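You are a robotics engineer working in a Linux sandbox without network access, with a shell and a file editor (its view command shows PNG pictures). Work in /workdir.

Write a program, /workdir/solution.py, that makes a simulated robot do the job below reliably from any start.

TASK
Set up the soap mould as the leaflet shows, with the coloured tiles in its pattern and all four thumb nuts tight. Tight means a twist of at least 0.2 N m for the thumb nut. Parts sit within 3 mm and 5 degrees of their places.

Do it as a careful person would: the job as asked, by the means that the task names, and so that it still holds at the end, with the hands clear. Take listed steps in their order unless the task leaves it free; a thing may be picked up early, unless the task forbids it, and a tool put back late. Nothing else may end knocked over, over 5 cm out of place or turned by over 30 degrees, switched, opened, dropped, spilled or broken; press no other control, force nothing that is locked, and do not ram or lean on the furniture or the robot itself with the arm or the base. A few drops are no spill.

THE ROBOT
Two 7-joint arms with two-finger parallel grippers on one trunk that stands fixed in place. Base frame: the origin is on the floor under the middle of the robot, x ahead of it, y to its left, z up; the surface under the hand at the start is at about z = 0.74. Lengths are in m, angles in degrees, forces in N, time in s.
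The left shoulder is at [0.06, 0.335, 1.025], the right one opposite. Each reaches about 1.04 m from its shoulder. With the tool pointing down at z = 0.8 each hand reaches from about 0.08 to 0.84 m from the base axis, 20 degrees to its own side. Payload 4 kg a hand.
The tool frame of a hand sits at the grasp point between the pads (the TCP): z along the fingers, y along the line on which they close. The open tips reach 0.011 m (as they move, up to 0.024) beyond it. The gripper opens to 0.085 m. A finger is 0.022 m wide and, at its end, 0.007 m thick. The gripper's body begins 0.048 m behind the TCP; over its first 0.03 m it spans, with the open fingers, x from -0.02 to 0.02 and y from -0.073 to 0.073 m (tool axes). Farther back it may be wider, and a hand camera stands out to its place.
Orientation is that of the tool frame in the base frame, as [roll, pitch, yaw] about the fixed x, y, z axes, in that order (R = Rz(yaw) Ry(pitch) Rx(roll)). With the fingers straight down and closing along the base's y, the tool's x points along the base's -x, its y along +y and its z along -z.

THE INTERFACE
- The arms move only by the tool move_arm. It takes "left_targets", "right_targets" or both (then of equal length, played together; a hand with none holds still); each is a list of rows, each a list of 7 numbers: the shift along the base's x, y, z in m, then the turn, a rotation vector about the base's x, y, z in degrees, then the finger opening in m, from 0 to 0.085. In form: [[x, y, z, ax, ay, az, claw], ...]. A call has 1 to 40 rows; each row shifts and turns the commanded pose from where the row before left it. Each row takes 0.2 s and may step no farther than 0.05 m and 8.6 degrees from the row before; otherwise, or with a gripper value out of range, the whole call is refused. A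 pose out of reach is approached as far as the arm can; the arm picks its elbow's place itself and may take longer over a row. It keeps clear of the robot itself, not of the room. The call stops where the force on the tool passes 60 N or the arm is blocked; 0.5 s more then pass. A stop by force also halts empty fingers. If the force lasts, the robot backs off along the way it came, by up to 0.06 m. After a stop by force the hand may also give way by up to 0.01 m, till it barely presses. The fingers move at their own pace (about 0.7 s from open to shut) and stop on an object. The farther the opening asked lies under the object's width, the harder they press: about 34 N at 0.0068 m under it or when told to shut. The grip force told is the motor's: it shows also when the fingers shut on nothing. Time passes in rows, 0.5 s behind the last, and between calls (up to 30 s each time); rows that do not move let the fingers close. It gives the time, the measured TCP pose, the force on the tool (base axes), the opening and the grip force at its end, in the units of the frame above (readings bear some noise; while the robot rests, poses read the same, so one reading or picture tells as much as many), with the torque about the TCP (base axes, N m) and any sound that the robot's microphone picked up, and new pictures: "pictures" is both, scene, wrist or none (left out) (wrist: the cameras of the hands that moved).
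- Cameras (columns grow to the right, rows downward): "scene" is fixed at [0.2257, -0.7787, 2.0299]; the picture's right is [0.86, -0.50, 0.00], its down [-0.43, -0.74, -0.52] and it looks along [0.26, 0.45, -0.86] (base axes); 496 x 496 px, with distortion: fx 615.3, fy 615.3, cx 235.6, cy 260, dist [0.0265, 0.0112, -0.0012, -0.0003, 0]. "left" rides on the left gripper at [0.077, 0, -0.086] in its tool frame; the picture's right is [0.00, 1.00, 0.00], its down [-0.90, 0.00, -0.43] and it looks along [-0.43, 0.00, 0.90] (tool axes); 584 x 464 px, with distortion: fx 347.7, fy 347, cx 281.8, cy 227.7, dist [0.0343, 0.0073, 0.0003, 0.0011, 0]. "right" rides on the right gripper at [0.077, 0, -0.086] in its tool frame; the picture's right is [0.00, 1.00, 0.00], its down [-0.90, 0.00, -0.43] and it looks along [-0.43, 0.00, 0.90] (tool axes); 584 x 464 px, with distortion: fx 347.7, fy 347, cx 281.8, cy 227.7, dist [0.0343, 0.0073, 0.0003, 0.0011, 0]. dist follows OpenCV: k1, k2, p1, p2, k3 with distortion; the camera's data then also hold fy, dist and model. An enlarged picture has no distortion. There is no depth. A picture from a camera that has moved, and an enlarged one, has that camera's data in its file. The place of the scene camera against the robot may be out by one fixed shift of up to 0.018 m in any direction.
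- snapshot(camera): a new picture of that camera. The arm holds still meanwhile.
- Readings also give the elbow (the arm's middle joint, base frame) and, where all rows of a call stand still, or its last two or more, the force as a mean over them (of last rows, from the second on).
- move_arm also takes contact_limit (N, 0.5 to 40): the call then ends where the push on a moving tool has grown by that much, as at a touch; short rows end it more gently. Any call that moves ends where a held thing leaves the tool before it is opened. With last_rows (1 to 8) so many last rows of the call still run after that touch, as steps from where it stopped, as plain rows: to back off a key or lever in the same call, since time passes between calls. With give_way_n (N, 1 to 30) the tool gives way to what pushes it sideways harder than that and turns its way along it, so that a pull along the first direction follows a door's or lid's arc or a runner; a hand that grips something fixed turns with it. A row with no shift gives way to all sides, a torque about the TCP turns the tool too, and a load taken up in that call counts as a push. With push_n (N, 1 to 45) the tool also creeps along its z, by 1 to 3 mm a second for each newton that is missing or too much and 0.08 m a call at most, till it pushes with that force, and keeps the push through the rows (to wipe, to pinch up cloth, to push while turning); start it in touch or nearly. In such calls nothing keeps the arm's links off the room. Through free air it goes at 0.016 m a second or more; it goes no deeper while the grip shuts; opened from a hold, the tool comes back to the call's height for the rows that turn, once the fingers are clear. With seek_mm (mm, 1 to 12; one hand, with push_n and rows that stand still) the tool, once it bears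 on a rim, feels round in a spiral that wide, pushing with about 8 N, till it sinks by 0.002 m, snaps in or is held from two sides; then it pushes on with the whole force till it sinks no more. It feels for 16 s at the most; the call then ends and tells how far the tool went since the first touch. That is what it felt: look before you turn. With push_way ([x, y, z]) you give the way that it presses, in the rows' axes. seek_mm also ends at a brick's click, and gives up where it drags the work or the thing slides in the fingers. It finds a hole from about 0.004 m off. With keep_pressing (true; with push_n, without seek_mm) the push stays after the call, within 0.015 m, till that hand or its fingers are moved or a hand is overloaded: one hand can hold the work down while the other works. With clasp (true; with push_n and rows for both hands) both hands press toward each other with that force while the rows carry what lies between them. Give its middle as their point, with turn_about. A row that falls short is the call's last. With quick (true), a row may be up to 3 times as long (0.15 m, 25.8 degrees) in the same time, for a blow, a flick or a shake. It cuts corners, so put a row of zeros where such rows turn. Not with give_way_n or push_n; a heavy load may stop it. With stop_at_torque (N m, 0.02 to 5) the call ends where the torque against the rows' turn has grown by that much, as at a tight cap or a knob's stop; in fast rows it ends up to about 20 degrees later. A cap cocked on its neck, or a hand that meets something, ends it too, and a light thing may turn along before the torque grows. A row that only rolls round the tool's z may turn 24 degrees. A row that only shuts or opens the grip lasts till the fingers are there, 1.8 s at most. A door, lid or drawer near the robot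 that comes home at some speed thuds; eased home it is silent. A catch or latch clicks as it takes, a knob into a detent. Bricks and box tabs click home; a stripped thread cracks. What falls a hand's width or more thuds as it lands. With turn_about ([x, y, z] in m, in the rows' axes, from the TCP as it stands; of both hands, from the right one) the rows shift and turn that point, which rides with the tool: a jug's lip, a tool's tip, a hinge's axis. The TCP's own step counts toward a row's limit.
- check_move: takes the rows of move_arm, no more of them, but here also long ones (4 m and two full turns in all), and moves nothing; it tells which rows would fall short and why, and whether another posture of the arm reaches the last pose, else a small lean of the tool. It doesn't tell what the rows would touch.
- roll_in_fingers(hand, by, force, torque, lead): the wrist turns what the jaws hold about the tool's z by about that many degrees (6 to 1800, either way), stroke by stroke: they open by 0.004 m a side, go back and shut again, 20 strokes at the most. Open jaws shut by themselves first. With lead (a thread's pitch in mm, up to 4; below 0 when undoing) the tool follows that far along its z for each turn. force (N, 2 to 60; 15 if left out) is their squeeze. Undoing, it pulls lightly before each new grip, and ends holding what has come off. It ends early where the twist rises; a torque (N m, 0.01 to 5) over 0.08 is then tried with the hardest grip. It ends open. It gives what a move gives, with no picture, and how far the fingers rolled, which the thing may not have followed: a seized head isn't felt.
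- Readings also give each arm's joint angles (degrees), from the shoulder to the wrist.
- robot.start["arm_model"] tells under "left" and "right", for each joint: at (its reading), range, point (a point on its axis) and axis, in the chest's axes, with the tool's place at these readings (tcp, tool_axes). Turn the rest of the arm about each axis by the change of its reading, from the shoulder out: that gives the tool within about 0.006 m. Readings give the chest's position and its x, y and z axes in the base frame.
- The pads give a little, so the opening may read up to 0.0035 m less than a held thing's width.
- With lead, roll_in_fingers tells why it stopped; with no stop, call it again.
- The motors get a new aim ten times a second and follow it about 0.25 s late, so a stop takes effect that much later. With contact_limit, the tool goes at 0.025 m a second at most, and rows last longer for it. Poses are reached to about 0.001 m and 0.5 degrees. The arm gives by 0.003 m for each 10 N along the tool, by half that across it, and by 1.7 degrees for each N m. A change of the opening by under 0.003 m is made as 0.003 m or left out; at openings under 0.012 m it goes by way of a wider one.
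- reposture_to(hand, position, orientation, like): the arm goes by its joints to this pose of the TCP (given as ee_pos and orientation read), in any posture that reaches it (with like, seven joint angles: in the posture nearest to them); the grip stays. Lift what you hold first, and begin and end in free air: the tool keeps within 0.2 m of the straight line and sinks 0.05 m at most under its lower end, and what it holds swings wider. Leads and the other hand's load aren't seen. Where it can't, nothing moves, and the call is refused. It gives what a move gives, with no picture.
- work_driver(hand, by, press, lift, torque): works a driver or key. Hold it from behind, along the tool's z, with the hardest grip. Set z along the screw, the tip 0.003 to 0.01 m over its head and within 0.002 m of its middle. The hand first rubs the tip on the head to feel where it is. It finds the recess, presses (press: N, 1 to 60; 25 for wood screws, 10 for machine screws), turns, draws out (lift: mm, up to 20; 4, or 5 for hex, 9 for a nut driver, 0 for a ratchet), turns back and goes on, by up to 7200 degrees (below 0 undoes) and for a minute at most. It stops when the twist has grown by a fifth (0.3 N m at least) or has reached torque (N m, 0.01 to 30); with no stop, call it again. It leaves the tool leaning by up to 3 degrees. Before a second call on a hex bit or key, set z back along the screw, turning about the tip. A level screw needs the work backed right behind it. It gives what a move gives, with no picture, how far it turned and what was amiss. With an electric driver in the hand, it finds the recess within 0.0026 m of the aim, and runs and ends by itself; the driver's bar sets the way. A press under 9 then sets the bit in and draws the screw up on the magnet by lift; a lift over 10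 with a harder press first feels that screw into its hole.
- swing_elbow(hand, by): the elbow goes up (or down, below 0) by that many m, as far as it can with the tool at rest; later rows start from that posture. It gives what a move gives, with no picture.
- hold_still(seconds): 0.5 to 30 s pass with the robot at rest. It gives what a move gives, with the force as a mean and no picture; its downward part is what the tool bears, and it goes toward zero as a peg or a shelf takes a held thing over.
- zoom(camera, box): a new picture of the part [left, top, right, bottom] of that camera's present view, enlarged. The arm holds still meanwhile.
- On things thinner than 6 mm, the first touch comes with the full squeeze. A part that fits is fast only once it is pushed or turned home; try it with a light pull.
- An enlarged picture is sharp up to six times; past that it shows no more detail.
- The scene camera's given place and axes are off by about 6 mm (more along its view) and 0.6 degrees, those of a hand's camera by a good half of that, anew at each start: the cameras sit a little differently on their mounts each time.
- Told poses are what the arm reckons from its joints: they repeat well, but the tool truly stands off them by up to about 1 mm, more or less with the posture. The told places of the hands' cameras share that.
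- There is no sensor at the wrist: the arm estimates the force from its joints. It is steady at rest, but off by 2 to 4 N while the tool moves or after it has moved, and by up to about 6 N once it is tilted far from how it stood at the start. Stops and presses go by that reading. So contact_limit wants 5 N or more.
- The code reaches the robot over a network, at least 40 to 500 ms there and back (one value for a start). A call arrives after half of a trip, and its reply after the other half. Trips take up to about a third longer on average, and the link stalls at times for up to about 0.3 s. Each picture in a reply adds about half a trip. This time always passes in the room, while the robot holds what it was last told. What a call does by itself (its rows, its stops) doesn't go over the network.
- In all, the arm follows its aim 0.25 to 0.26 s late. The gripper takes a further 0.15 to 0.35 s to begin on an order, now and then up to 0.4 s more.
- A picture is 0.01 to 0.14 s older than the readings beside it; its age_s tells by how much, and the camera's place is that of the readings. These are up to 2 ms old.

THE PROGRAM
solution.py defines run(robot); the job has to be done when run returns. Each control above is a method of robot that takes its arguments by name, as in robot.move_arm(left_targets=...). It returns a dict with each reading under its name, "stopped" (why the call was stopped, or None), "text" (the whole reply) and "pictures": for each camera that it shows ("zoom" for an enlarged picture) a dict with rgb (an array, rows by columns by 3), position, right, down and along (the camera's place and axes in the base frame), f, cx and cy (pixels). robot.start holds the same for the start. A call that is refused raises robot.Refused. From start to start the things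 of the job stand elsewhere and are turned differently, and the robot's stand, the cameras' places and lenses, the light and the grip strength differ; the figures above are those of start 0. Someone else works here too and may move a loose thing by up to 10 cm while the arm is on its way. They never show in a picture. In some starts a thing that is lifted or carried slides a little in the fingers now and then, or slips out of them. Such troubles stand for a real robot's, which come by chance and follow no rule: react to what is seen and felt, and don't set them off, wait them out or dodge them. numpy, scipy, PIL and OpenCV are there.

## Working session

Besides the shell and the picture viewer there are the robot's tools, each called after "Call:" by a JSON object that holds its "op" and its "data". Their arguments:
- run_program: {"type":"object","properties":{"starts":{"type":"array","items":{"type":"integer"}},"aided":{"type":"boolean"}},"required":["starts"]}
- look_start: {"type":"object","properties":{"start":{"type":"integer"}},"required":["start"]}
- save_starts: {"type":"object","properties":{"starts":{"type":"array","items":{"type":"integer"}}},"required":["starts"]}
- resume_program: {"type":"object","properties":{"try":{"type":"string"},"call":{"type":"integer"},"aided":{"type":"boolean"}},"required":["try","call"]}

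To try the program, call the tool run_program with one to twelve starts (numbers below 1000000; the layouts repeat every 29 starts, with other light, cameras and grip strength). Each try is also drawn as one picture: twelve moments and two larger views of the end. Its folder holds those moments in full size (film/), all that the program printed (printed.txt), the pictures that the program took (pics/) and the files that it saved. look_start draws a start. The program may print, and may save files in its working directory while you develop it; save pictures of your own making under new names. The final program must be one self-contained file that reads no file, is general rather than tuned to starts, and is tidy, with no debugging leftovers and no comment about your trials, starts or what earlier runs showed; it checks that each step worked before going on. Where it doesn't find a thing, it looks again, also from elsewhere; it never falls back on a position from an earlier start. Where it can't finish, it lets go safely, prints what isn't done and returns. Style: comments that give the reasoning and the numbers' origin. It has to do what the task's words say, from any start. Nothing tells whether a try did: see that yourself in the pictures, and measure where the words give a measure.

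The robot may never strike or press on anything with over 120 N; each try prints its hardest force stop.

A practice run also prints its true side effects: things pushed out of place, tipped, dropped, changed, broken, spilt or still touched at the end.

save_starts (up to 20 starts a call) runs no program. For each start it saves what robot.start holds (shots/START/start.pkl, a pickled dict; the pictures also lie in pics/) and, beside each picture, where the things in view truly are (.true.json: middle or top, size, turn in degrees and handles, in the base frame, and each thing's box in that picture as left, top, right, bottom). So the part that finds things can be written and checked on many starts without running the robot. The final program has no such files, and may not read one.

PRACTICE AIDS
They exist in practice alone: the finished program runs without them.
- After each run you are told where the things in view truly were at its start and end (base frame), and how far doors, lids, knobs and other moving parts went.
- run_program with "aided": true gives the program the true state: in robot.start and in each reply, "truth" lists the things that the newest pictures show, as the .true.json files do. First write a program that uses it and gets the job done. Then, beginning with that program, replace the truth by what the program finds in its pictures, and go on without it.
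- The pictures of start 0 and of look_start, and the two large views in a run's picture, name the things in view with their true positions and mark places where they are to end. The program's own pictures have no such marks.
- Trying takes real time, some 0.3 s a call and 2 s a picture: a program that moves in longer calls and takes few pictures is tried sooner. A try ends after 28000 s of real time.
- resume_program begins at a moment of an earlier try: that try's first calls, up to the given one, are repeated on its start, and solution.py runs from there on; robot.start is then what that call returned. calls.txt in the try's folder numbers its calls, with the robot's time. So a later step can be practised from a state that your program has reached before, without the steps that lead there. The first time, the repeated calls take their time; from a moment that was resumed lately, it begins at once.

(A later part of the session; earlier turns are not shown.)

```bash
cd /workdir && cat src/00_head.py src/10_view.py src/15_find.py
```

```text
import contextlib
import copy
import functools
import itertools

import cv2
import numpy as np
from scipy import ndimage
from scipy.spatial import ConvexHull
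from scipy.spatial.transform import Rotation

MM = 0.001
UP = np.array([0.0, 0.0, 1.0])
HANDS = ("left", "right")
CORNERS = np.array(list(itertools.product((-1, 1), repeat=3)))
LATTICE = np.array(list(itertools.product(np.linspace(-1, 1, 5), repeat=3)))


# ------------------------------------------------------------------ frames

def frame(pos=(0, 0, 0), rot=None):
    """A rigid pose as a 4 x 4 matrix."""
    T = np.eye(4)
    T[:3, 3] = pos
    if rot is not None:
        T[:3, :3] = rot
    return T


def turn(axis, degrees):
    """Rotation matrix about a named axis or a unit vector."""
    if isinstance(axis, str):
        axis = np.eye(3)["xyz".index(axis)]
    return cv2.Rodrigues(np.asarray(axis, float) * np.radians(degrees))[0]


def flat(x, y, z, yaw):
    """Pose of a thing that stands upright."""
    return frame((x, y, z), turn("z", yaw))


def nudge(d):
    """Pose from a shift (m) and a rotation vector (rad)."""
    return frame(d[:3], Rotation.from_rotvec(d[3:]).as_matrix())


def gap(A, B):
    """The nudge that leads from A to B, in the axes of A."""
    D = inv(A) @ B
    return np.r_[D[:3, 3], Rotation.from_matrix(D[:3, :3]).as_rotvec()]


def inv(T):
    return frame(-T[:3, :3].T @ T[:3, 3], T[:3, :3].T)


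def put(T, points):
    return np.asarray(points, float) @ T[:3, :3].T + T[:3, 3]


def shifted(T, d):
    return frame(T[:3, 3] + d, T[:3, :3])


def heading(T):
    return np.degrees(np.arctan2(T[1, 0], T[0, 0]))


def wrap(degrees, period=360.0):
    return (degrees + period / 2) % period - period / 2


def unit(v):
    return v / np.maximum(np.linalg.norm(v, axis=-1, keepdims=True), 1e-12)


def norm(v):
    return float(np.linalg.norm(v))


def spread(mm, degrees):
    """Six tolerances of a pose, in m and rad, from mm and degrees."""
    return np.r_[np.broadcast_to(mm, 3) * MM, np.radians(np.broadcast_to(degrees, 3))]


# ---------------------------------------------------------------- pictures

class View:
    """One picture with the pose (x right, y down, z along) and lens of its camera."""

    def __init__(self, picture, pose, fingers=(), table=np.zeros(3)):
        self.pose = pose
        self.fingers = fingers     # boxes of the hand that hide a part of the picture
        self.table = table         # the tone that the table top has in this camera
        self.rgb = np.asarray(picture["rgb"], np.float32)
        self.size = np.array(self.rgb.shape[1::-1])
        self.f = np.array([picture["f"], picture.get("fy", picture["f"])])
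        self.c = np.array([picture["cx"], picture["cy"]])
        self.dist = np.asarray(picture.get("dist", np.zeros(5)), float)
        # Edges are found in log colour, so that shade and sunlight count alike.
        self.log = cv2.GaussianBlur(np.log(self.rgb + 25.0), (0, 0), 0.7)
        red, green, blue = np.moveaxis(np.log(cv2.GaussianBlur(self.rgb, (0, 0), 0.8) + 4), -1, 0)
        self.own_tone = np.dstack([red - green, blue - green, green])

    @property
    def eye(self):
        return self.pose[:3, 3]

    @property
    def tone(self):
        """Log of red to green, of blue to green and of green, counted from the table's."""
        return self.own_tone - np.float32(self.table)

    def covered(self, boxes):
        """The pixels that some boxes, or the fingers, cover."""
        mask = np.zeros(self.rgb.shape[:2], np.uint8)
        for T, half in [*boxes, *self.fingers]:
            # Only the part of a box that lies in front of the camera counts.
            points = put(T, LATTICE * half)
            at = self.pixels(points[put(inv(self.pose), points)[:, 2] > 0.02])
            if len(at):
                cv2.fillConvexPoly(mask, cv2.convexHull(np.rint(at).astype(np.int32)), 1)
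        return mask > 0

    def bend(self, xy):
        k1, k2, p1, p2, k3 = self.dist
        x, y = xy[..., 0], xy[..., 1]
        r2 = np.minimum(x * x + y * y, 4.0)
        k = 1 + r2 * (k1 + r2 * (k2 + r2 * k3))
        return np.stack([x * k + 2 * p1 * x * y + p2 * (r2 + 2 * x * x),
                         y * k + p1 * (r2 + 2 * y * y) + 2 * p2 * x * y], -1)

    def pixels(self, points, pose=None):
        q = put(inv(self.pose if pose is None else pose), points)
        return self.bend(q[..., :2] / np.maximum(q[..., 2:], 1e-3)) * self.f + self.c

    def rays(self, pixels):
        want = (np.asarray(pixels, float) - self.c) / self.f
        xy = want.copy()
        for _ in range(5):
            xy += want - self.bend(xy)
        return unit(np.concatenate([xy, np.ones_like(xy[..., :1])], -1)) @ self.pose[:3, :3].T

    def on_level(self, pixels, z):
        d = self.rays(pixels)
        return self.eye + d * ((z - self.eye[2]) / np.minimum(d[..., 2:], -1e-3))

    def inside(self, pixels, margin=0):
        return ((pixels >= margin) & (pixels <= self.size - 1 - margin)).all(-1)

    def sees(self, points, boxes=(), margin=0):
        """Which points lie in the picture with no box (pose, half size) in front."""
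        points = np.asarray(points, float)
        ok = self.inside(self.pixels(points), margin)
        for T, half in [*boxes, *self.fingers]:
            back = inv(T)
            o = put(back, self.eye)
            d = put(back, points) - o
            d = np.where(np.abs(d) < 1e-9, 1e-9, d)
            a, b = (-half - o) / d, (half - o) / d
            enter, leave = np.minimum(a, b).max(-1), np.maximum(a, b).min(-1)
            ok &= ~((enter < leave) & (enter < 1) & (leave > 0))
        return ok


def sample(image, pixels):
    """Bilinear lookup of an image at an array (..., 2) of pixels; a mask is 0 beyond its rim."""
    flat_ = np.asarray(pixels, np.float32).reshape(-1, 2)
    n, width = len(flat_), 1024
    grid = np.zeros((-(-max(n, 1) // width) * width, 2), np.float32)
    grid[:n] = flat_
    out = cv2.remap(image, grid.reshape(-1, width, 2), None, cv2.INTER_LINEAR,
                    borderMode=cv2.BORDER_REPLICATE if image.ndim == 3 else cv2.BORDER_CONSTANT)
    return out.reshape(-1, *image.shape[2:])[:n].reshape(*np.shape(pixels)[:-1], *image.shape[2:])


# ------------------------------------------------------- edge models and fit

def box(low, high):
    """A box as its pose and half size, from two opposite corners in mm."""
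    low, high = np.array(low) * MM, np.array(high) * MM
    return frame((low + high) / 2), np.abs(high - low) / 2


def moved(T, boxes, grow=0.0):
    return [(T @ B, half + grow) for B, half in boxes]


def grown(boxes, by):
    return moved(np.eye(4), boxes, by)


def lowest(boxes):
    return min(T[2, 3] - np.abs(T[2, :3]) @ half for T, half in boxes)


def clearance(these, those):
    """Least distance between two sets of boxes along their separating axes; below 0 they cut."""
    if not len(these) or not len(those):
        return np.inf
    pairs = np.array(list(itertools.product(range(len(these)), range(len(those))))).T
    (A, a), (B, b) = [[np.array(column)[k] for column in zip(*boxes)]
                      for boxes, k in zip((these, those), pairs)]
    u, v = A[:, :3, :3].transpose(0, 2, 1), B[:, :3, :3].transpose(0, 2, 1)
    axes = np.concatenate([u, v, unit(np.cross(u[:, :, None], v[:, None]).reshape(-1, 9, 3))], 1)
    apart = (np.abs(axes @ (A - B)[:, :3, 3:]) - np.abs(axes @ A[:, :3, :3]) @ a[..., None]
             - np.abs(axes @ B[:, :3, :3]) @ b[..., None])[..., 0]
    return float(np.where(np.abs(axes).sum(2) > 0.5, apart, -np.inf).max(1).min())


class Shape:
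    """A thing as points on its edges and as solid boxes. It is drawn in mm and kept in m."""

    def __init__(self, step, slack=1.5):
        self.step = step            # between the points
        self.slack = slack          # how far (px) an edge may show from its true place
        self.points, self.tangents, self.faces = np.zeros((3, 0, 3))
        self.boxes, self.posts = [], []

    def add(self, points, tangents, faces=(0, 0, 0)):
        """faces: the normal of a wall that has to face the camera for the point to show."""
        self.points = np.r_[self.points, points * MM]
        self.tangents = np.r_[self.tangents, np.broadcast_to(tangents, points.shape)]
        self.faces = np.r_[self.faces, np.broadcast_to(faces, points.shape)]

    def line(self, a, b, face=(0, 0, 0), step=None):
        a, b = np.array(a, float), np.array(b, float)
        n = max(2, round(norm(b - a) / (step or self.step)))
        self.add(a + (b - a) * ((np.arange(n) + 0.5) / n)[:, None], unit(b - a), face)

    def loop(self, corners, z, wall=0):
        """A level outline, anticlockwise; wall=1 for the foot of a wall, -1 for that of a pit."""
        for a, b in zip(corners, np.roll(corners, -1, 0)):
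            self.line((*a, z), (*b, z), wall * np.array([b[1] - a[1], a[0] - b[0], 0]))

    def ring(self, x, y, z, rx, ry=None, n=24, wall=0):
        a = (np.arange(n) + 0.5) * 2 * np.pi / n
        c, s, ry = np.cos(a), np.sin(a), ry or rx
        self.add(np.c_[x + rx * c, y + ry * s, z + 0 * a], unit(np.c_[-rx * s, ry * c, 0 * a]),
                 unit(np.c_[ry * c, rx * s, 0 * a]) * wall)

    def prism(self, corners, low, high, axis=2):
        """All edges of an outline that is drawn out along an axis."""
        for a, b in zip(np.array(corners, float), np.roll(np.array(corners, float), -1, 0)):
            for level in (low, high):
                self.line(np.insert(a, axis, level), np.insert(b, axis, level))
            self.line(np.insert(a, axis, low), np.insert(a, axis, high))

    def solid(self, low, high):
        self.boxes.append(box(low, high))

    def post(self, x, y, z0, z1, radius):
        """An upright cylinder: its outline depends on where it is seen from."""
        self.posts.append(np.array([x, y, z0, z1, radius]) * MM)

    def joined(self, members):
        """This shape together with others, given as (shape, pose in this one's frame)."""
        whole = Shape(self.step)
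        whole.posts = self.posts
        for shape, T in [(self, np.eye(4)), *members]:
            whole.add(put(T, shape.points) / MM, shape.tangents @ T[:3, :3].T, shape.faces @ T[:3, :3].T)
            whole.boxes += moved(T, shape.boxes)
        return whole

    def shown(self, view, T, others=(), margin=3):
        """The edge points (own frame) and their tangents that a view shows."""
        eye = put(inv(T), view.eye)
        keep = ((eye - self.points) * self.faces).sum(1) >= 0
        P, D = [self.points[keep]], [self.tangents[keep]]
        for x, y, z0, z1, radius in self.posts:
            side = unit(np.array([eye[1] - y, x - eye[0], 0.0])) * radius
            z = np.arange(z0 + MM, z1, 2 * MM)
            for s in (side, -side):
                P.append(np.c_[x + s[0] + 0 * z, y + s[1] + 0 * z, z])
                D.append(np.tile(UP, (len(z), 1)))
        P, D = np.concatenate(P), np.concatenate(D)
        # An edge that points at the camera has no direction in the picture.
        ok = np.abs((unit(P - eye) * D).sum(1)) < 0.97
        # The boxes are taken a little small, or they would hide their own edges.
        ok &= view.sees(put(T, P), [*moved(T, self.boxes, -0.15 * MM), *others], margin)
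        return P[ok], D[ok]


def rectangle(hx, hy, x=0.0, y=0.0):
    return np.array([(x - hx, y - hy), (x + hx, y - hy), (x + hx, y + hy), (x - hx, y + hy)])


class Probe:
    """Edge strength across the expected edges of a shape in one view.

    strength[i, k] belongs to point i, (k - half) half-pixels along its normal."""

    def __init__(self, view, shape, T, others, reach):
        self.view, self.half = view, int(2 * reach)
        self.P, D = shape.shown(view, T, others)
        self.at = view.pixels(put(T, self.P))
        along = unit(view.pixels(put(T, self.P + 1e-4 * D)) - self.at)
        self.normal = np.c_[-along[:, 1], along[:, 0]]
        t = np.arange(-self.half - 1, self.half + 2) / 2
        grid = (self.at[:, None, None] + self.normal[:, None, None] * t[:, None, None]
                + along[:, None, None] * np.array([-2.0, -1, 0, 1, 2])[:, None])
        profile = sample(view.log, grid).mean(2)
        self.strength = np.linalg.norm(profile[:, 2:] - profile[:, :-2], axis=-1)
        self.strength *= view.inside(grid[:, 1:-1, 2], 1)

    def offsets(self, T, camera=None):
        """How far (px) the points move across their edges when the part stands at T."""
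        return ((self.view.pixels(put(T, self.P), camera) - self.at) * self.normal).sum(1)

    def slopes(self, T):
        here = self.offsets(T)
        return np.stack([self.offsets(T @ nudge(d)) - here for d in np.eye(6) * 1e-5], 1) / 1e-5

    def peaks(self, expected, window):
        """Place (px) and weight of the best edge within a window of the expected places."""
        s = self.strength
        t = (np.arange(1, s.shape[1] - 1) - self.half) / 2
        low, mid, high = s[:, :-2], s[:, 1:-1], s[:, 2:]
        worth = (np.sqrt(mid) * ((mid >= low) & (mid > high))
                 * np.exp(-0.5 * ((t - expected[:, None]) / window) ** 2))
        i, k = np.arange(len(s)), worth.argmax(1)
        a, b, c = low[i, k], mid[i, k], high[i, k]
        place = t[k] + 0.25 * (a - c) / np.minimum(a - 2 * b + c, -1e-9)
        # Grain gives slopes up to about 0.012 per pixel; clear edges give 0.06 and more.
        return place, np.clip((b - 0.012) / 0.05, 0, 1) * (worth[i, k] > 0)


def search(views, shape, T, doubt, others):
    """The rough pose of a shape within the doubt round T.

    Neighbouring edges look alike, so all are matched at once: random poses are drawn
    ever closer round the best ones, and rated on ever less blurred profiles."""
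    span = norm(doubt[:3]) + doubt[3:].max() * np.abs(shape.points).max()
    rng = np.random.default_rng(0)
    tries, best = rng.uniform(-1, 1, (1500, 6)), np.zeros((1, 6))
    # A short edge lies on its profiles only once the long ones are matched: hence two passes.
    for widths in ((0.16, 0.08), (0.08, 0.04, 0.02)):
        centre, there = best[0], T @ nudge(best[0] * doubt)
        probes = [Probe(v, shape, there, others, min(1.3 * span * v.f[0] / max(norm(T[:3, 3] - v.eye), 0.08) + 3, 70))
                  for v in views]
        probes = [(p, p.slopes(there) * doubt) for p in probes if len(p.P)]
        for width in widths:
            score = np.zeros(len(tries))
            for p, J in probes:
                blur = max(1.0, 0.8 * width * np.sqrt((J ** 2).sum(1).mean()))
                s = ndimage.gaussian_filter1d(np.sqrt(np.minimum(p.strength, 0.15)), blur, axis=1)
                s -= np.median(s, 1, keepdims=True)
                s[:, [0, -1]] = 0
                k = np.clip(np.rint(2 * (tries - centre) @ J.T).astype(int) + p.half, 0, 2 * p.half)
                score += s[np.arange(len(s)), k].sum(1)
            best = tries[np.argsort(-score)[:25]]
            near = np.repeat(best, 20, 0) + rng.normal(0, width * 0.7, (500, 6))
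            alone = [np.where(axis, value, best[0]) for axis in np.eye(6)[doubt > 0] for value in np.linspace(-1, 1, 33)]
            tries = np.r_[best, np.clip(near, -1.2, 1.2), alone]
    return T @ nudge(best[0] * doubt)


def fit(views, shape, T, doubt, others=(), wide=True):
    """Pose of a shape near T whose edges match the views best.

    doubt: how far each of the six pose values (own axes) may be off; 0 holds it fixed.
    wide: search all of that range first. Returns the pose, the share of its shown edge
    points that lie on an edge of the picture, and the count of those points."""
    start, free = T, np.flatnonzero(doubt > 0)
    if wide:
        T = search(views, shape, T, doubt, others)
    for windows in ((3.0, 2.0, 1.5), (1.5, 1.0, 1.0)):
        probes = [p for p in (Probe(v, shape, T, others, 8) for v in views) if len(p.P)]
        if not probes:
            return start, 0.0, 0
        J = np.concatenate([p.slopes(T) for p in probes])[:, free] * doubt[free]
        for window in windows:
            now = [p.offsets(T) for p in probes]
            found = [p.peaks(e, window) for p, e in zip(probes, now)]
            miss = np.concatenate([f[0] - e for f, e in zip(found, now)])
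            clear = np.concatenate([f[1] for f in found])
            # Errors of neighbouring points go together: they count as 2 px each.
            w = clear / (1 + (miss / window) ** 2) ** 2 / 2.0 ** 2
            off = gap(start, T)[free] / doubt[free]
            d = np.zeros(6)
            d[free] = doubt[free] * np.linalg.solve((J.T * w) @ J + np.eye(len(free)),
                                                    (J.T * w) @ miss - off)
            T = T @ nudge(d)
    return T, float(np.mean((np.abs(miss) < shape.slack) & (clear > 0.15))), len(miss)


def snugness(views, shape, T, others):
    """A finer measure than the share: how much of a shape lies within a pixel of an edge.

    A pose that others hide by more than a third earns less, for it would explain little."""
    probes = [Probe(view, shape, T, others, 4) for view in views]
    found = [p.peaks(np.zeros(len(p.P)), 1.0) for p in probes if len(p.P)]
    count = max(sum(len(p.P) for p in probes), sum(len(shape.shown(view, T)[0]) for view in views) / 1.5, 80)
    return sum(((np.abs(miss) < 1) & (clear > 0.15)).sum() for miss, clear in found) / count


# --------------------------------------------------------- finding by colour

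# Hue, its half width (degrees) and least saturation of each material. They are counted from
# the table's tone, which takes out the cast of the camera and of the light.
TINTS = {"pink": (17, 22, 0.17), "yellow": (-77, 14, 0.3), "green": (-136, 25, 0.2),
         "blue": (125, 25, 0.2), "wood": (-51, 12, 0.16), "brown": (-27, 15, 0.15),
         "brass": (-72, 20, 0.22)}


def tinted(tone, tint):
    """From 1 where a tone surely is of a material to -1 where it surely is not."""
    red, blue, bright = np.moveaxis(tone, -1, 0)
    saturation = np.hypot(red, blue)
    if tint in TINTS:
        hue, width, least = TINTS[tint]
        off = np.abs(wrap(np.degrees(np.arctan2(blue, red)) - hue))
        if tint == "brass":
            least = np.interp(bright, (0.3, 0.6), (least, 0.08))      # it pales where it glares
        sure = np.minimum((width - off) / 3, (saturation - least) / 0.03)
    else:
        # Grey and white things are less green than the table, and mostly brighter.
        sure = (0.8 * red + 0.5 * blue + 0.03 * np.clip(bright, -0.2, 1) - 0.032) / 0.012
        if tint == "white":
            sure = np.minimum(sure, np.minimum((0.17 - saturation) / 0.03, (bright + 0.45) / 0.1))
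        else:
            sure = np.maximum(sure, np.maximum((saturation - 0.1) / 0.03, (-0.9 - bright) / 0.1))
    return np.clip(sure, -1, 1).astype(np.float32)


class Outline:
    """Probes on the edges of a convex prism (mm), to tell how well it covers a patch of colour."""

    def __init__(self, corners, low, high, body):
        self.feet = body[ConvexHull(body).vertices]     # the points on which the whole thing can rest
        corners = np.c_[corners, np.zeros(len(corners))]
        walls = unit(np.cross(np.roll(corners, -1, 0) - corners, UP))
        probes = []
        for a, b, wall, before in zip(corners, np.roll(corners, -1, 0), walls, np.roll(walls, 1, 0)):
            n = int(np.clip(norm(b - a) / 15, 1, 4))
            for k, (z, lid) in itertools.product(range(n), ((low, -UP), (high, UP))):
                probes.append((a + (b - a) * (k + 0.5) / n + z * UP, wall, lid))
            probes.append((a + (low + high) / 2 * UP, wall, before))
        points, self.one, self.other = np.array(probes).transpose(1, 0, 2)
        self.points = points * MM
        self.middle = np.array([0, 0, low + high]) / 2 * MM
        self.half = np.abs(self.points - self.middle).max(0)

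    def height(self, R):
        """How high the prism's middle lies when the thing, turned by R, rests on the table."""
        return TABLE - (R[..., 2, :] @ (self.feet - self.middle).T).min(-1)

    def match(self, masks, R, t, margin):
        """For poses (R, t): the summed step from colour inside to none outside, and its most."""
        out = unit(self.one + self.other) * margin
        inner = self.points - np.clip(out, -0.8 * self.half, 0.8 * self.half)
        world = np.r_[inner, self.points + out] @ R.transpose(0, 2, 1) + t[:, None]
        total, most = np.zeros((2, len(t)))
        for view, mask in masks:
            eye = np.einsum("ni,nij->nj", view.eye - t, R)
            # The edges between a face that is turned to the camera and one that is not.
            rim = np.not_equal(*[eye @ n.T > (self.points * n).sum(1) for n in (self.one, self.other)])
            inside, outside = np.split(sample(mask, view.pixels(world)), 2, 1)
            total += ((inside - outside) * rim).sum(1)
            most += ((np.abs(inside) + np.abs(outside)) * rim).sum(1)
        return total, most


def climb(score, poses, steps, rng):
    """Improve each row of poses by random trials with shrinking steps."""
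    for shrink in 0.72 ** np.arange(10):
        trials = poses[:, None] + rng.normal(0, shrink, (len(poses), 40, len(steps))) * steps
        trials[:, 0] = poses
        best = score(trials.reshape(-1, len(steps))).reshape(len(poses), -1).argmax(1)
        poses = trials[np.arange(len(poses)), best]
    return poses


def distinct(poses, scores, count, apart):
    """Indices of the best poses whose places lie apart from one another."""
    kept = []
    while len(kept) < count and scores.max() > -np.inf:
        kept.append(scores.argmax())
        scores = np.where(np.hypot(*(poses[:, :2] - poses[kept[-1], :2]).T) < apart, -np.inf, scores)
    return kept


def propose(masks, outline, rest, allowed, lift=0.0, tilt=0.0):
    """Likely poses of a thing in masks (view, image), as (pose, goodness).

    rest: how it is turned as it lies; allowed(points): where it may be;
    lift, tilt: how far (m, degrees) it may be off lying flat on the table."""
    rng = np.random.default_rng(0)
    height = outline.height(rest)
    # Seeds are lines of sight to the colour, given by where they are at that height and 1 m higher.
    seeds = np.concatenate([np.stack([view.on_level(np.argwhere(mask > 0.5)[::3, ::-1], z) for z in (height, height + 1)], 1)
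                            for view, mask in masks])
    seeds = seeds[allowed(seeds[:, 0])]
    if not len(seeds):
        return []
    masks = [(view, mask) for view, mask in masks if view.inside(view.pixels(seeds[::7, 0])).any()]
    bounds = np.array([(0, -tilt, -tilt), (lift, tilt, tilt)])

    def frames(poses):
        # A pose is x, y, heading, lift and two tilts; a tilt raises the thing by itself.
        up, roll, pitch = np.clip(poses[:, 3:], *bounds).T
        R = Rotation.from_euler("xyz", np.c_[roll, pitch, poses[:, 2]], degrees=True).as_matrix() @ rest
        middle = np.c_[poses[:, :2], outline.height(R) + up]
        return R, middle - R @ outline.middle

    def scorer(margin):
        soft = [(view, cv2.GaussianBlur(mask, (0, 0), 0.5 * margin * view.f[0] / (view.eye[2] - TABLE)))
                for view, mask in masks]
        return lambda poses: outline.match(soft, *frames(poses), margin)[0]

    size = outline.half.max()
    n = int(np.clip(len(seeds), 1000, 5000)) * (1 + round(tilt / 15))
    poses = np.c_[np.zeros((n, 2)), rng.uniform(0, 360, n), rng.uniform(*bounds, (n, 3)) * rng.uniform(0, 1, (n, 1))]
    low, high = seeds[rng.integers(len(seeds), size=n)].transpose(1, 0, 2)
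    R, t = frames(poses)
    poses[:, :2] = (low + (high - low) * ((t + R @ outline.middle)[:, 2:] - height))[:, :2]
    coarse, fine = scorer(3 * MM + size / 20), scorer(2.5 * MM)
    poses = poses[distinct(poses, coarse(poses), 14, 0.018)]
    steps = np.r_[size / 6, size / 6, 10, bounds[1] / 4]
    poses = climb(coarse, poses, steps, rng)
    poses = climb(fine, poses[distinct(poses, coarse(poses), 7, 0.012)], steps / 4, rng)
    R, t = frames(poses)
    total, most = outline.match(masks, R, t, 2.5 * MM)
    # A thing that shows with only a few probes must not pass for a good match.
    return [(frame(t[k], R[k]), total[k] / (most[k] + 6)) for k in distinct(poses, total, 7, 0.012)]
```

```bash
cd /workdir && cat src/20_parts.py src/30_arm.py
```

```text
# ------------------------------------------------------------------- parts
# Sizes in mm, measured on close pictures of the kit. Each part has its origin in the
# middle of its foot, x along its length and z up; the fingers close along its y.

TABLE = 0.74
DECK = 14.0                     # top of the base
RIM = DECK + 40.0               # top of the boards that stand on it
STUDS = [(x, y) for x in (-110.0, 110.0) for y in (-72.5, 72.5)]
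STUD_TOP = 65.0
STUD = 6 * MM
POCKETS = [(x, y) for y in (31.0, -31.0) for x in (-69.0, -23.0, 23.0, 69.0)]
GROOVES = [(-95.4, 11.0), (-46.0, 5.0), (0.0, 5.0), (46.0, 5.0), (95.4, 11.0)]   # place, width
COLOURS = ("pink", "yellow", "green", "blue")


def base_shape():
    shape = Shape(6)
    shape.loop(rectangle(131.15, 91.1), DECK)
    shape.loop(rectangle(132, 92), 0, wall=1)
    shape.solid((-131.1, -91.1, 0), (131.1, 91.1, DECK - 3.5))
    for x, y in POCKETS:
        shape.loop(rectangle(21.5, 29.55, x, y), DECK)
        shape.loop(rectangle(21.5, 29.55, x, y), DECK - 3.4, wall=-1)
    for x, y in STUDS:
        shape.ring(x, y, STUD_TOP, 2, n=12)
        shape.post(x, y, RIM + 1, STUD_TOP - 2, 2.9)
    return shape


def side_shape():
    shape = Shape(5)
    notches = [(x + k * width / 2, y) for x, width in GROOVES[::-1]
               for k, y in ((1, 10), (1, 5), (-1, 5), (-1, 10))]
    shape.prism([(-120, -10), (120, -10), (120, 10), *notches, (-120, 10)], 0, 40)
    shape.solid((-120, -10, 0), (120, 5, 40))
    ends = [120, *(x for x, y in notches if y == 10), -120]
    for a, b in zip(ends[::2], ends[1::2]):
        shape.solid((a, 4, 0), (b, 10, 40))
    for x in (-110, 110):
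        shape.ring(x, -2.5, 40, 3.6, n=12)
    return shape


def board_shape(length, thickness, slots=(), upward=True):
    """A board 40 high; its slots are 5 wide and 20 deep, with a bevel of 2 at the mouth."""
    shape = Shape(4, slack=2.2)     # seen edge-on, its upper and lower edges run together
    level = (lambda z: z) if upward else (lambda z: 40 - z)
    cuts = [(x + dx, z) for x in slots[::-1]
            for dx, z in ((4.5, 40), (2.5, 38), (2.5, 20), (-2.5, 20), (-2.5, 38), (-4.5, 40))]
    a, t = length / 2, thickness / 2
    outline = [(-a, 0), (a, 0), (a, 40), *cuts, (-a, 40)]
    shape.prism([(x, level(z)) for x, z in outline], -t, t, axis=1)
    # Only its ends tell where it is along its length, so their outline gets more points.
    for x, z in itertools.product((-a, a), (0, 40)):
        shape.line((x, 0.7 - t, z), (x, t - 0.7, z), (-x * z, 0, 0), t / 4)
    shape.solid((-a, -t, level(0)), (a, t, level(20)))
    ends = [-a, *(x + dx for x in slots for dx in (-2.5, 2.5)), a]
    for x0, x1 in zip(ends[::2], ends[1::2]):
        shape.solid((x0, -t, level(0)), (x1, t, level(40)))
    return shape


def tile_shape(colour):
    """A plate with a boss on it; each colour has a boss of its own form."""
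    shape = Shape(3)
    shape.prism(rectangle(28, 20), 0, 7.2)
    shape.solid((-28, -20, 0), (28, 20, 7.2))
    if colour in ("yellow", "green"):
        a, b = (11.8, 11.8) if colour == "yellow" else (19.7, 10.3)
        shape.ring(0, 0, 18.2, a, b)
        shape.ring(0, 0, 7.2, a, b, wall=1)
        core = 0.7 * a, 0.7 * b
    else:
        hexagon = [(-11.2, -9.6), (11.2, -9.6), (19.8, 0), (11.2, 9.6), (-11.2, 9.6), (-19.8, 0)]
        corners = np.array(hexagon) if colour == "pink" else rectangle(17.7, 10)
        shape.loop(corners, 18.2)
        shape.loop(corners, 7.2, wall=1)
        core = np.abs(corners[0])
    shape.solid((-core[0], -core[1], 7), (*core, 18.2))
    return shape


NUT_HEIGHT = 15.0


def nut_shape():
    """A knurled head, 26 across and 10 high, on a collar."""
    shape = Shape(3, slack=2.6)     # brass blooms where it glares
    shape.ring(0, 0, NUT_HEIGHT, 12.55, n=32)
    for z, radius, n in ((5, 12.6, 32), (NUT_HEIGHT, 3.35, 24), (0, 3.35, 24), (0, 6.5, 24)):
        shape.ring(0, 0, z, radius, n=n)
    # Four crossed boxes stand for the round head.
    for angle in range(0, 180, 45):
        shape.boxes += moved(flat(0, 0, 0, angle), [box((-11.5, -4.8, 5), (11.5, 4.8, NUT_HEIGHT))])
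    shape.solid((-4.5, -4.5, 0), (4.5, 4.5, 6))
    return shape


def rack_shape():
    shape = Shape(6)
    shape.prism(rectangle(82, 114.5), 0, 8)
    shape.solid((-82, -114.5, 0), (82, 114.5, 8))
    for x in (-13, 67):
        shape.solid((x - 6, -114.5, 8), (x + 6, 114.5, 18))
    for y in (-68, 68):
        shape.solid((-80, y - 11, 8), (-58, y + 11, 18))
    return shape


class Kind:
    """A sort of part: its size, edges and colour, and how it is gripped.

    flips: the axes about which a half turn gives the same outline but another pose;
    width: between the pads; depth: of the finger tips under its top;
    offsets: places along its length where it may be gripped."""

    def __init__(self, name, size, shape, tint, flips="", width=0, depth=0, offsets=(0, -23, 23)):
        self.name, self.shape, self.tint = name, shape, tint
        self.size, self.offsets = np.array(size) * MM, np.array(offsets) * MM
        self.width, self.depth = width * MM, depth * MM
        self.hull = box((-size[0] / 2, -size[1] / 2, 0), (size[0] / 2, size[1] / 2, size[2]))
        self.flips = [np.eye(4), *(self.spun(axis, 180) for axis in flips)]
        self.tile = tint in COLOURS
        # It may come to rest turned by these angles about x; a nut also tips till its head touches.
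        self.rolls = (0, 37.6, 90, 180) if tint == "brass" else (0, 90, 180) if self.tile else (0, 90)
        # Colour is matched with the plate of a tile, the head of a nut, and the whole of all else.
        corners, low, high = rectangle(size[0] / 2, size[1] / 2), 0, 7.2 if self.tile else size[2]
        if tint == "brass":
            corners, low = [turn("z", a)[:2, 0] * size[0] / 2 for a in range(0, 360, 30)], 5
        self.outline = Outline(corners, low, high, shape.points)

    def spun(self, axis, degrees):
        """A turn about the part's middle."""
        return self.hull[0] @ frame(rot=turn(axis, degrees)) @ inv(self.hull[0])


BASE = Kind("base", (264, 184, DECK), base_shape(), "white")
RACK = Kind("rack", (164, 229, 8), rack_shape(), "brown")
SIDE = Kind("grooved side", (240, 20, 40), side_shape(), "wood", "z", 20, 22)
END = Kind("end board", (129, 10, 40), board_shape(129, 10), "wood", "", 10, 22)
SHORT = Kind("short divider", (129, 4, 40), board_shape(129, 4, (0,)), "white", "x", 4, 22)
# The long divider is gripped between two slots, since the short ones pass through these.
LONG = Kind("long divider", (179, 4, 40), board_shape(179, 4, (-46, 0, 46), False), "white", "x",
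            4, 20, (-23, 23))
NUT = Kind("thumb nut", (26, 26, NUT_HEIGHT), nut_shape(), "brass", "", 26, 12.5, (0,))
TILES = {colour: Kind(f"{colour} tile", (56, 40, 18.5), tile_shape(colour), colour, "", width, 10, (0,))
         for colour, width in zip(COLOURS, (20, 24, 21, 20))}
KIT = [SIDE] * 2 + [END] * 2 + [SHORT] * 3 + [LONG] + [*TILES.values()] * 2 + [NUT] * 4
SLOTS = [(LONG, flat(-0.069, 0, 0.008, 90)), *((SHORT, flat(0.027, y, 0.008, 0)) for y in (-0.084, -0.042, 0))]


class Part:
    """A thing on the table. seat is its pose on the base once it is fitted.

    state: "seen" from afar, "known" from close by, "held", or "moved" or "fallen" if it has
    to be found again."""

    def __init__(self, kind, pose, state="seen"):
        self.kind, self.pose, self.seat, self.state = kind, pose, None, state

    def __str__(self):
        return self.kind.name

    @property
    def middle(self):
        return put(self.pose, self.kind.hull[0][:3, 3])

    @property
    def upright(self):
        return self.pose[2, 2] > 0.7

    @property
    def solids(self):
        return moved(self.pose, self.kind.shape.boxes)

    @property
    def bulk(self):
        """The boxes that a hand has to keep clear of."""
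        if self.kind is BASE:
            studs = [box((x - 3, y - 3, 0), (x + 3, y + 3, STUD_TOP)) for x, y in STUDS]
            return moved(self.pose, [self.kind.hull, *studs])
        if self.kind is RACK or self.kind.tile:
            return self.solids
        return moved(self.pose, [self.kind.hull])


# -------------------------------------------------------------------- arms

POINT_DOWN = np.diag([-1.0, 1.0, -1.0])   # fingers down, camera on the robot's side
WRIST = 0.3095      # TCP to the wrist joint (arm model)
UPPER_ARM, FOREARM = 0.4208, 0.3143
WIDE_OPEN = 0.085
REACH = 0.722       # shoulder to wrist: 0.735 fully stretched, less a margin for the elbow
LENS = frame((0.077, 0, -0.086), unit(np.array([[0, 1, 0], [-0.9025, 0, -0.4307],
                                                [-0.4307, 0, 0.9025]])).T)


class Trouble(Exception):
    """A step did not work out; the text says how."""


class Gone(Trouble):
    """A part has slipped out of the fingers."""


def leaning(twist, lean=(0.0, 0.0)):
    """Tool axes: turned about the vertical, then the tips swung along lean (x, y; degrees)."""
    return turn(unit(np.array([lean[1], -lean[0], 0.0])), norm(lean)) @ turn("z", twist) @ POINT_DOWN


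def twist_and_lean(T):
    z = T[:3, 2]
    lean = unit(z[:2]) * np.degrees(np.arccos(np.clip(-z[2], -1, 1)))
    return heading(POINT_DOWN @ leaning(0, lean).T @ T[:3, :3] @ POINT_DOWN), lean


def tip_depth(opening):
    """How far the finger tips reach past the TCP: they swing on links of 57 mm."""
    return float(np.sqrt(57.15 ** 2 - (opening / MM / 2 - 5.9) ** 2) - 32.8) * MM


def hand_boxes(opening):
    """The hand in the tool frame: pads, their brackets and links, then body and camera."""
    w, tip = opening / MM / 2, tip_depth(opening) / MM
    fingers = [((-11, w, tip - 37.5), (11, w + 7, tip)),
               ((-10, w + 7, tip - 40), (10, w + 14, tip - 8)),
               ((-20, w, tip - 70), (20, w + 22, tip - 39)),
               ((-14, w + 22, tip - 95), (14, min(w + 50, 73), tip - 48))]
    return [*(box(np.multiply(a, (1, k, 1)), np.multiply(b, (1, k, 1))) for a, b in fingers for k in (1, -1)),
            box((-20, -50, -78), (20, 50, -48)), box((-50, -50, -310), (50, 50, -78)),
            box((45, -25, -200), (110, 25, -72))]


def pad_shape(opening):
    """The edges of the two pads that the hand's own camera shows."""
    shape = Shape(2)
    root = tip_depth(opening) / MM - 37.3
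    for k in (-1, 1):
        inner, rubber, outer = k * (opening / MM / 2 + np.array([0, 1.55, 6.6]))
        for x, y in ((-11.1, inner), (10.8, rubber), (10.8, outer)):
            shape.line((x, y, root + 2), (x, y, root + 30))
        # The tip is rounded: its outline lies 34.45 from the root.
        for x, z in ((10.8, root), (10.5, root + 34.45)):
            shape.line((x, rubber, z), (x, outer - k, z), step=0.5)
        shape.line((-9, inner, root), (9, inner, root))
    return shape


class Arm:
    """One arm: keeps the commanded pose (aim) and turns poses into rows."""

    def __init__(self, link, hand):
        self.link, self.hand = link, hand
        self.side = 1 if hand == "left" else -1
        self.shoulder = np.array(link.last["chest position"]) + (0.06, 0.335 * self.side, 0)
        self.home = frame((0.45, 0.6 * self.side, 1.0), leaning(120 * self.side))    # out of the other's way
        self.aim = self.pose
        self.claw = min(self.opening, WIDE_OPEN)
        self.mount = LENS                   # the camera in the tool frame
        self.table = np.zeros(3)            # the table's tone in this camera
        self.part = self.way = None         # what the hand holds, and with which grip
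        self.held = None                    # the part's pose in the tool frame

    def reading(self, name):
        return np.array(self.link.last[f"{self.hand}_{name}"], float)

    @property
    def pose(self):
        rot = Rotation.from_euler("xyz", self.reading("orientation"), degrees=True)
        return frame(self.reading("ee_pos"), rot.as_matrix())

    @property
    def opening(self):
        return float(self.reading("grip_width"))

    @property
    def load(self):
        """The boxes of what the hand holds, in the tool frame."""
        return [] if self.part is None else moved(self.held, [self.part.kind.hull])

    @property
    def wound_now(self):
        return -self.side * self.reading("joint angles")[6]

    def wrist(self, T):
        """Where T puts the wrist, from the shoulder: distance over the floor, bearing (rad), height."""
        x, y, z = T[:3, 3] - WRIST * T[:3, 2] - self.shoulder
        return np.array([np.hypot(x, y), np.arctan2(y, x), z])

    def with_wrist(self, place, rot):
        """The tool pose with these axes that has its wrist at a place."""
        r, bearing, z = place
        return frame(self.shoulder + (r * np.cos(bearing), r * np.sin(bearing), z) + WRIST * rot[:, 2], rot)

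    def stretch(self, T):
        return norm(self.wrist(T)[::2])

    def posture(self, T):
        """The seven joint angles that give T with the elbow at its highest; the arms mirror each other."""
        r, bearing, z = self.wrist(T)
        d, u, f = np.hypot(r, z), UPPER_ARM, FOREARM
        rise, bend = np.arccos(np.clip([(d * d + u * u - f * f) / (2 * d * u), (d * d - u * u - f * f) / (2 * u * f)], -1, 1))
        bearing, lift, bend = np.degrees([bearing, np.arctan2(r, z) - rise, bend])
        R = (turn("z", bearing) @ turn("y", lift + bend)).T @ T[:3, :3]
        roll, pitch, spin = np.degrees(np.arctan2([R[1, 2], norm(R[:2, 2]), -R[2, 1]], [R[0, 2], R[2, 2], R[2, 0]]))
        return np.array([-self.side * bearing, lift, 0, bend, self.side * roll, pitch, self.side * spin])

    def wound(self, T):
        """How far T winds the last joint, anticlockwise from the middle of its range."""
        return -self.side * self.posture(T)[6]

    def reaches(self, T, margin=1.0):
        """Whether T keeps a margin from the ends of the joints (6th: 117, 7th: 175 degrees).

        The upper arm must not stand upright, nor the hand in line with the forearm:
        through such poses the arm comes out in a posture that cannot be foreseen."""
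        if self.stretch(T) > REACH + 0.008 * (1 - margin):
            return False
        _, lift, _, _, roll, pitch, spin = self.posture(T)
        return (lift > 16 * margin and pitch * np.cos(np.radians(roll)) > 8 * margin
                and pitch < 116 - 6 * margin and abs(spin) < 175 - 30 * margin)

    def path(self, goals, step=0.045):
        """Tool poses, one for each row, through some goals.

        The wrist swings round the shoulder, so that the way stays within reach if its ends are."""
        poses, start, wound = [], self.aim, self.wound_now
        for goal in goals:
            (t0, l0), (t1, l1) = twist_and_lean(start), twist_and_lean(goal)
            w0, w1, spin = self.wrist(start), self.wrist(goal), wrap(t1 - t0)
            if abs(spin) > 12 or norm((goal - start)[:2, 3]) > 0.05:
                # Turn the way round that the last joint allows.
                need = self.wound(goal) - wound
                spin, wound = need + wrap(spin - need), wound + need
            # A lean that is the same within the hand at both ends turns with it: the load stays level.
            swept = spin * (norm(turn("z", spin)[:2, :2] @ l0 - l1) < 6)
            l1 = turn("z", -swept)[:2, :2] @ l1

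            def at(k):
                lean = turn("z", k * swept)[:2, :2] @ (l0 + k * (l1 - l0))
                return self.with_wrist(w0 + k * (w1 - w0), leaning(t0 + k * spin, lean))

            length = 8 * max(map(norm, np.diff([at(k / 8)[:3, 3] for k in range(9)], axis=0)))
            n = int(max(1, np.ceil(length / step), np.ceil((abs(spin) + norm(l1 - l0)) / 8)))
            poses += [at(k / n) for k in range(1, n + 1)]
            start = goal
        return poses

    def swept(self, goals):
        """The boxes of hand and load all along the way through some goals."""
        return [b for T in self.path(goals) or [self.aim] for b in moved(T, [*hand_boxes(0.05), *self.load])]

    def play(self, rows, **options):
        """Run rows; returns why the arm was stopped, or None."""
        stopped = None
        for i in range(0, len(rows), 40):
            some = [[float(x) for x in row] for row in rows[i:i + 40]]
            reply = self.link.call("move_arm", **{f"{self.hand}_targets": some}, **options)
            stopped = reply["stopped"] or ("it fell short" if "out of reach" in reply["text"] else None)
            if stopped:
                self.aim = self.pose
                break
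        # The thinnest part is 4 mm thick.
        if self.part is not None and self.claw == 0 and (self.opening < 2 * MM or "left the" in str(stopped)):
            part, self.part = self.part, None
            part.pose, part.state = self.pose @ self.held, "fallen"
            raise Gone(f"the {part} slipped out of the {self.hand} hand")
        return stopped

    def go(self, *goals, claw=None, step=0.045, rest=0, **options):
        """Move through poses; returns why the arm was stopped, or None."""
        self.claw = self.claw if claw is None else claw
        rows = []
        for to in self.path(goals, step):
            spin = Rotation.from_matrix(to[:3, :3] @ self.aim[:3, :3].T).as_rotvec(degrees=True)
            rows.append([*(to[:3, 3] - self.aim[:3, 3]), *spin, self.claw])
            self.aim = to
        return self.play(rows + [[0, 0, 0, 0, 0, 0, self.claw]] * rest, **options)

    def settle(self, T, within=0.4 * MM):
        """Go to T and take off what the measured pose misses.

        The joints stick and slip by about 0.3 mm and 0.2 degrees in every move, so
        each further miss is taken off by a smaller share."""
        for gain in (1.0, 1.0, 0.6, 0.4):
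            miss = T[:3, 3] - self.pose[:3, 3]
            spin = Rotation.from_matrix(T[:3, :3] @ self.pose[:3, :3].T).as_rotvec()
            note("settle", S(np.r_[miss, spin]))  #dev
            # A turn counts by what it does to the end of a board, 0.1 m away.
            if max(norm(miss * (1, 1, 0.3)), 0.1 * norm(spin * (0.4, 0.4, 1))) < within:
                break
            rot = Rotation.from_rotvec(gain * spin).as_matrix()
            self.move(frame(self.aim[:3, 3] + gain * miss, rot @ self.aim[:3, :3]), rest=1)

    def move(self, *poses, **options):
        """Like go, for a way that ought to be free."""
        stopped = self.go(*poses, **options)
        if stopped:
            raise Trouble(f"the {self.hand} arm was stopped: {stopped}")

    def grip(self, opening):
        self.go(claw=opening, rest=1)

    def lift_elbow(self):
        """Left to itself, the elbow wanders to the side with every turn of the hand."""
        if abs(self.reading("joint angles")[2]) > 25:
            self.link.call("swing_elbow", hand=self.hand, by=0.3)
            note("elbow", self.reading("joint angles"), self.posture(self.pose))  #dev

    def untangle(self):
        """Go home by the joints if the arm is far from the posture that is planned with."""
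        if np.abs(self.reading("joint angles") - self.posture(self.pose)).max() > 90:
            self.aim = self.pose
            self.go(self.with_wrist((0.45, self.wrist(self.pose)[1], 0.3), self.pose[:3, :3]))
            angles = Rotation.from_matrix(self.home[:3, :3]).as_euler("xyz", degrees=True)
            self.link.call("reposture_to", hand=self.hand, position=self.home[:3, 3].tolist(),
                           orientation=angles.tolist(), like=self.posture(self.home).tolist())
            self.aim = self.pose

    def view(self, picture):
        fingers = moved(self.pose, hand_boxes(self.opening)[:8], 0.5 * MM)
        return View(picture, self.pose @ self.mount, fingers, self.table)

    def calibrate(self, views):
        """Find how the camera truly sits, from the open fingers in its views, and its colour cast.

        Returns whether the fingers were made out."""
        tools = [view.pose @ inv(self.mount) for view in views]
        own = [copy.copy(view) for view in views]
        for view in own:
            view.pose, view.fingers = self.mount, ()
        pads, fits = pad_shape(self.opening), []
        # The camera may be off by 10 mm across its view and by 20 mm along it. From far off
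        # the fit takes one edge of a pad for the next, and then matches under half of them.
        for start in sorted(itertools.product((0, -7, 7), (0, -7, 7), (0, -9, 9, -18, 18)),
                            key=lambda start: norm(np.multiply(start, (3, 3, 1)))):
            T = frame(LENS[:3, :3] @ start * MM)
            for doubt, wide in ((spread((9, 9, 14), 1.3), True), (spread(2, 1), True), (spread(2, 1), False)):
                T, share, _ = fit(own, pads, T, doubt, wide=wide)
            fits.append((share, T))
            if len(fits) > 2 and max(share for share, _ in fits) > 0.92:
                break
        share, T = max(fits, key=lambda f: f[0])
        if share < 0.75:
            return False
        self.mount = inv(T) @ self.mount
        for view, tool in zip(views, tools):
            view.pose = tool @ self.mount
        self.table = table_tone(views)
        for view in views:
            view.table = self.table
        note("calibrate", share, S(gap(LENS, self.mount)), self.table)  #dev
        return True

    def look(self):
        return self.view(self.link.call("snapshot", camera=self.hand)["pictures"][self.hand])

    def facing(self, point, rot, distance, row=0.0):
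        """Tool pose whose camera sees a point from a distance, row degrees below the middle."""
        camera = rot @ LENS[:3, :3]
        ray = camera @ turn("x", -row) @ UP
        return frame(np.asarray(point) - distance * ray - rot @ LENS[:3, 3], rot)


class Link:
    """The robot's calls, with the newest readings kept."""

    def __init__(self, robot):
        self.robot, self.last = robot, dict(robot.start)

    def call(self, name, **arguments):
        try:
            reply = getattr(self.robot, name)(**arguments)
        except self.robot.Refused as refusal:
            raise Trouble(f"{name} was refused: {refusal}") from None
        self.last.update(reply)
        return reply
```

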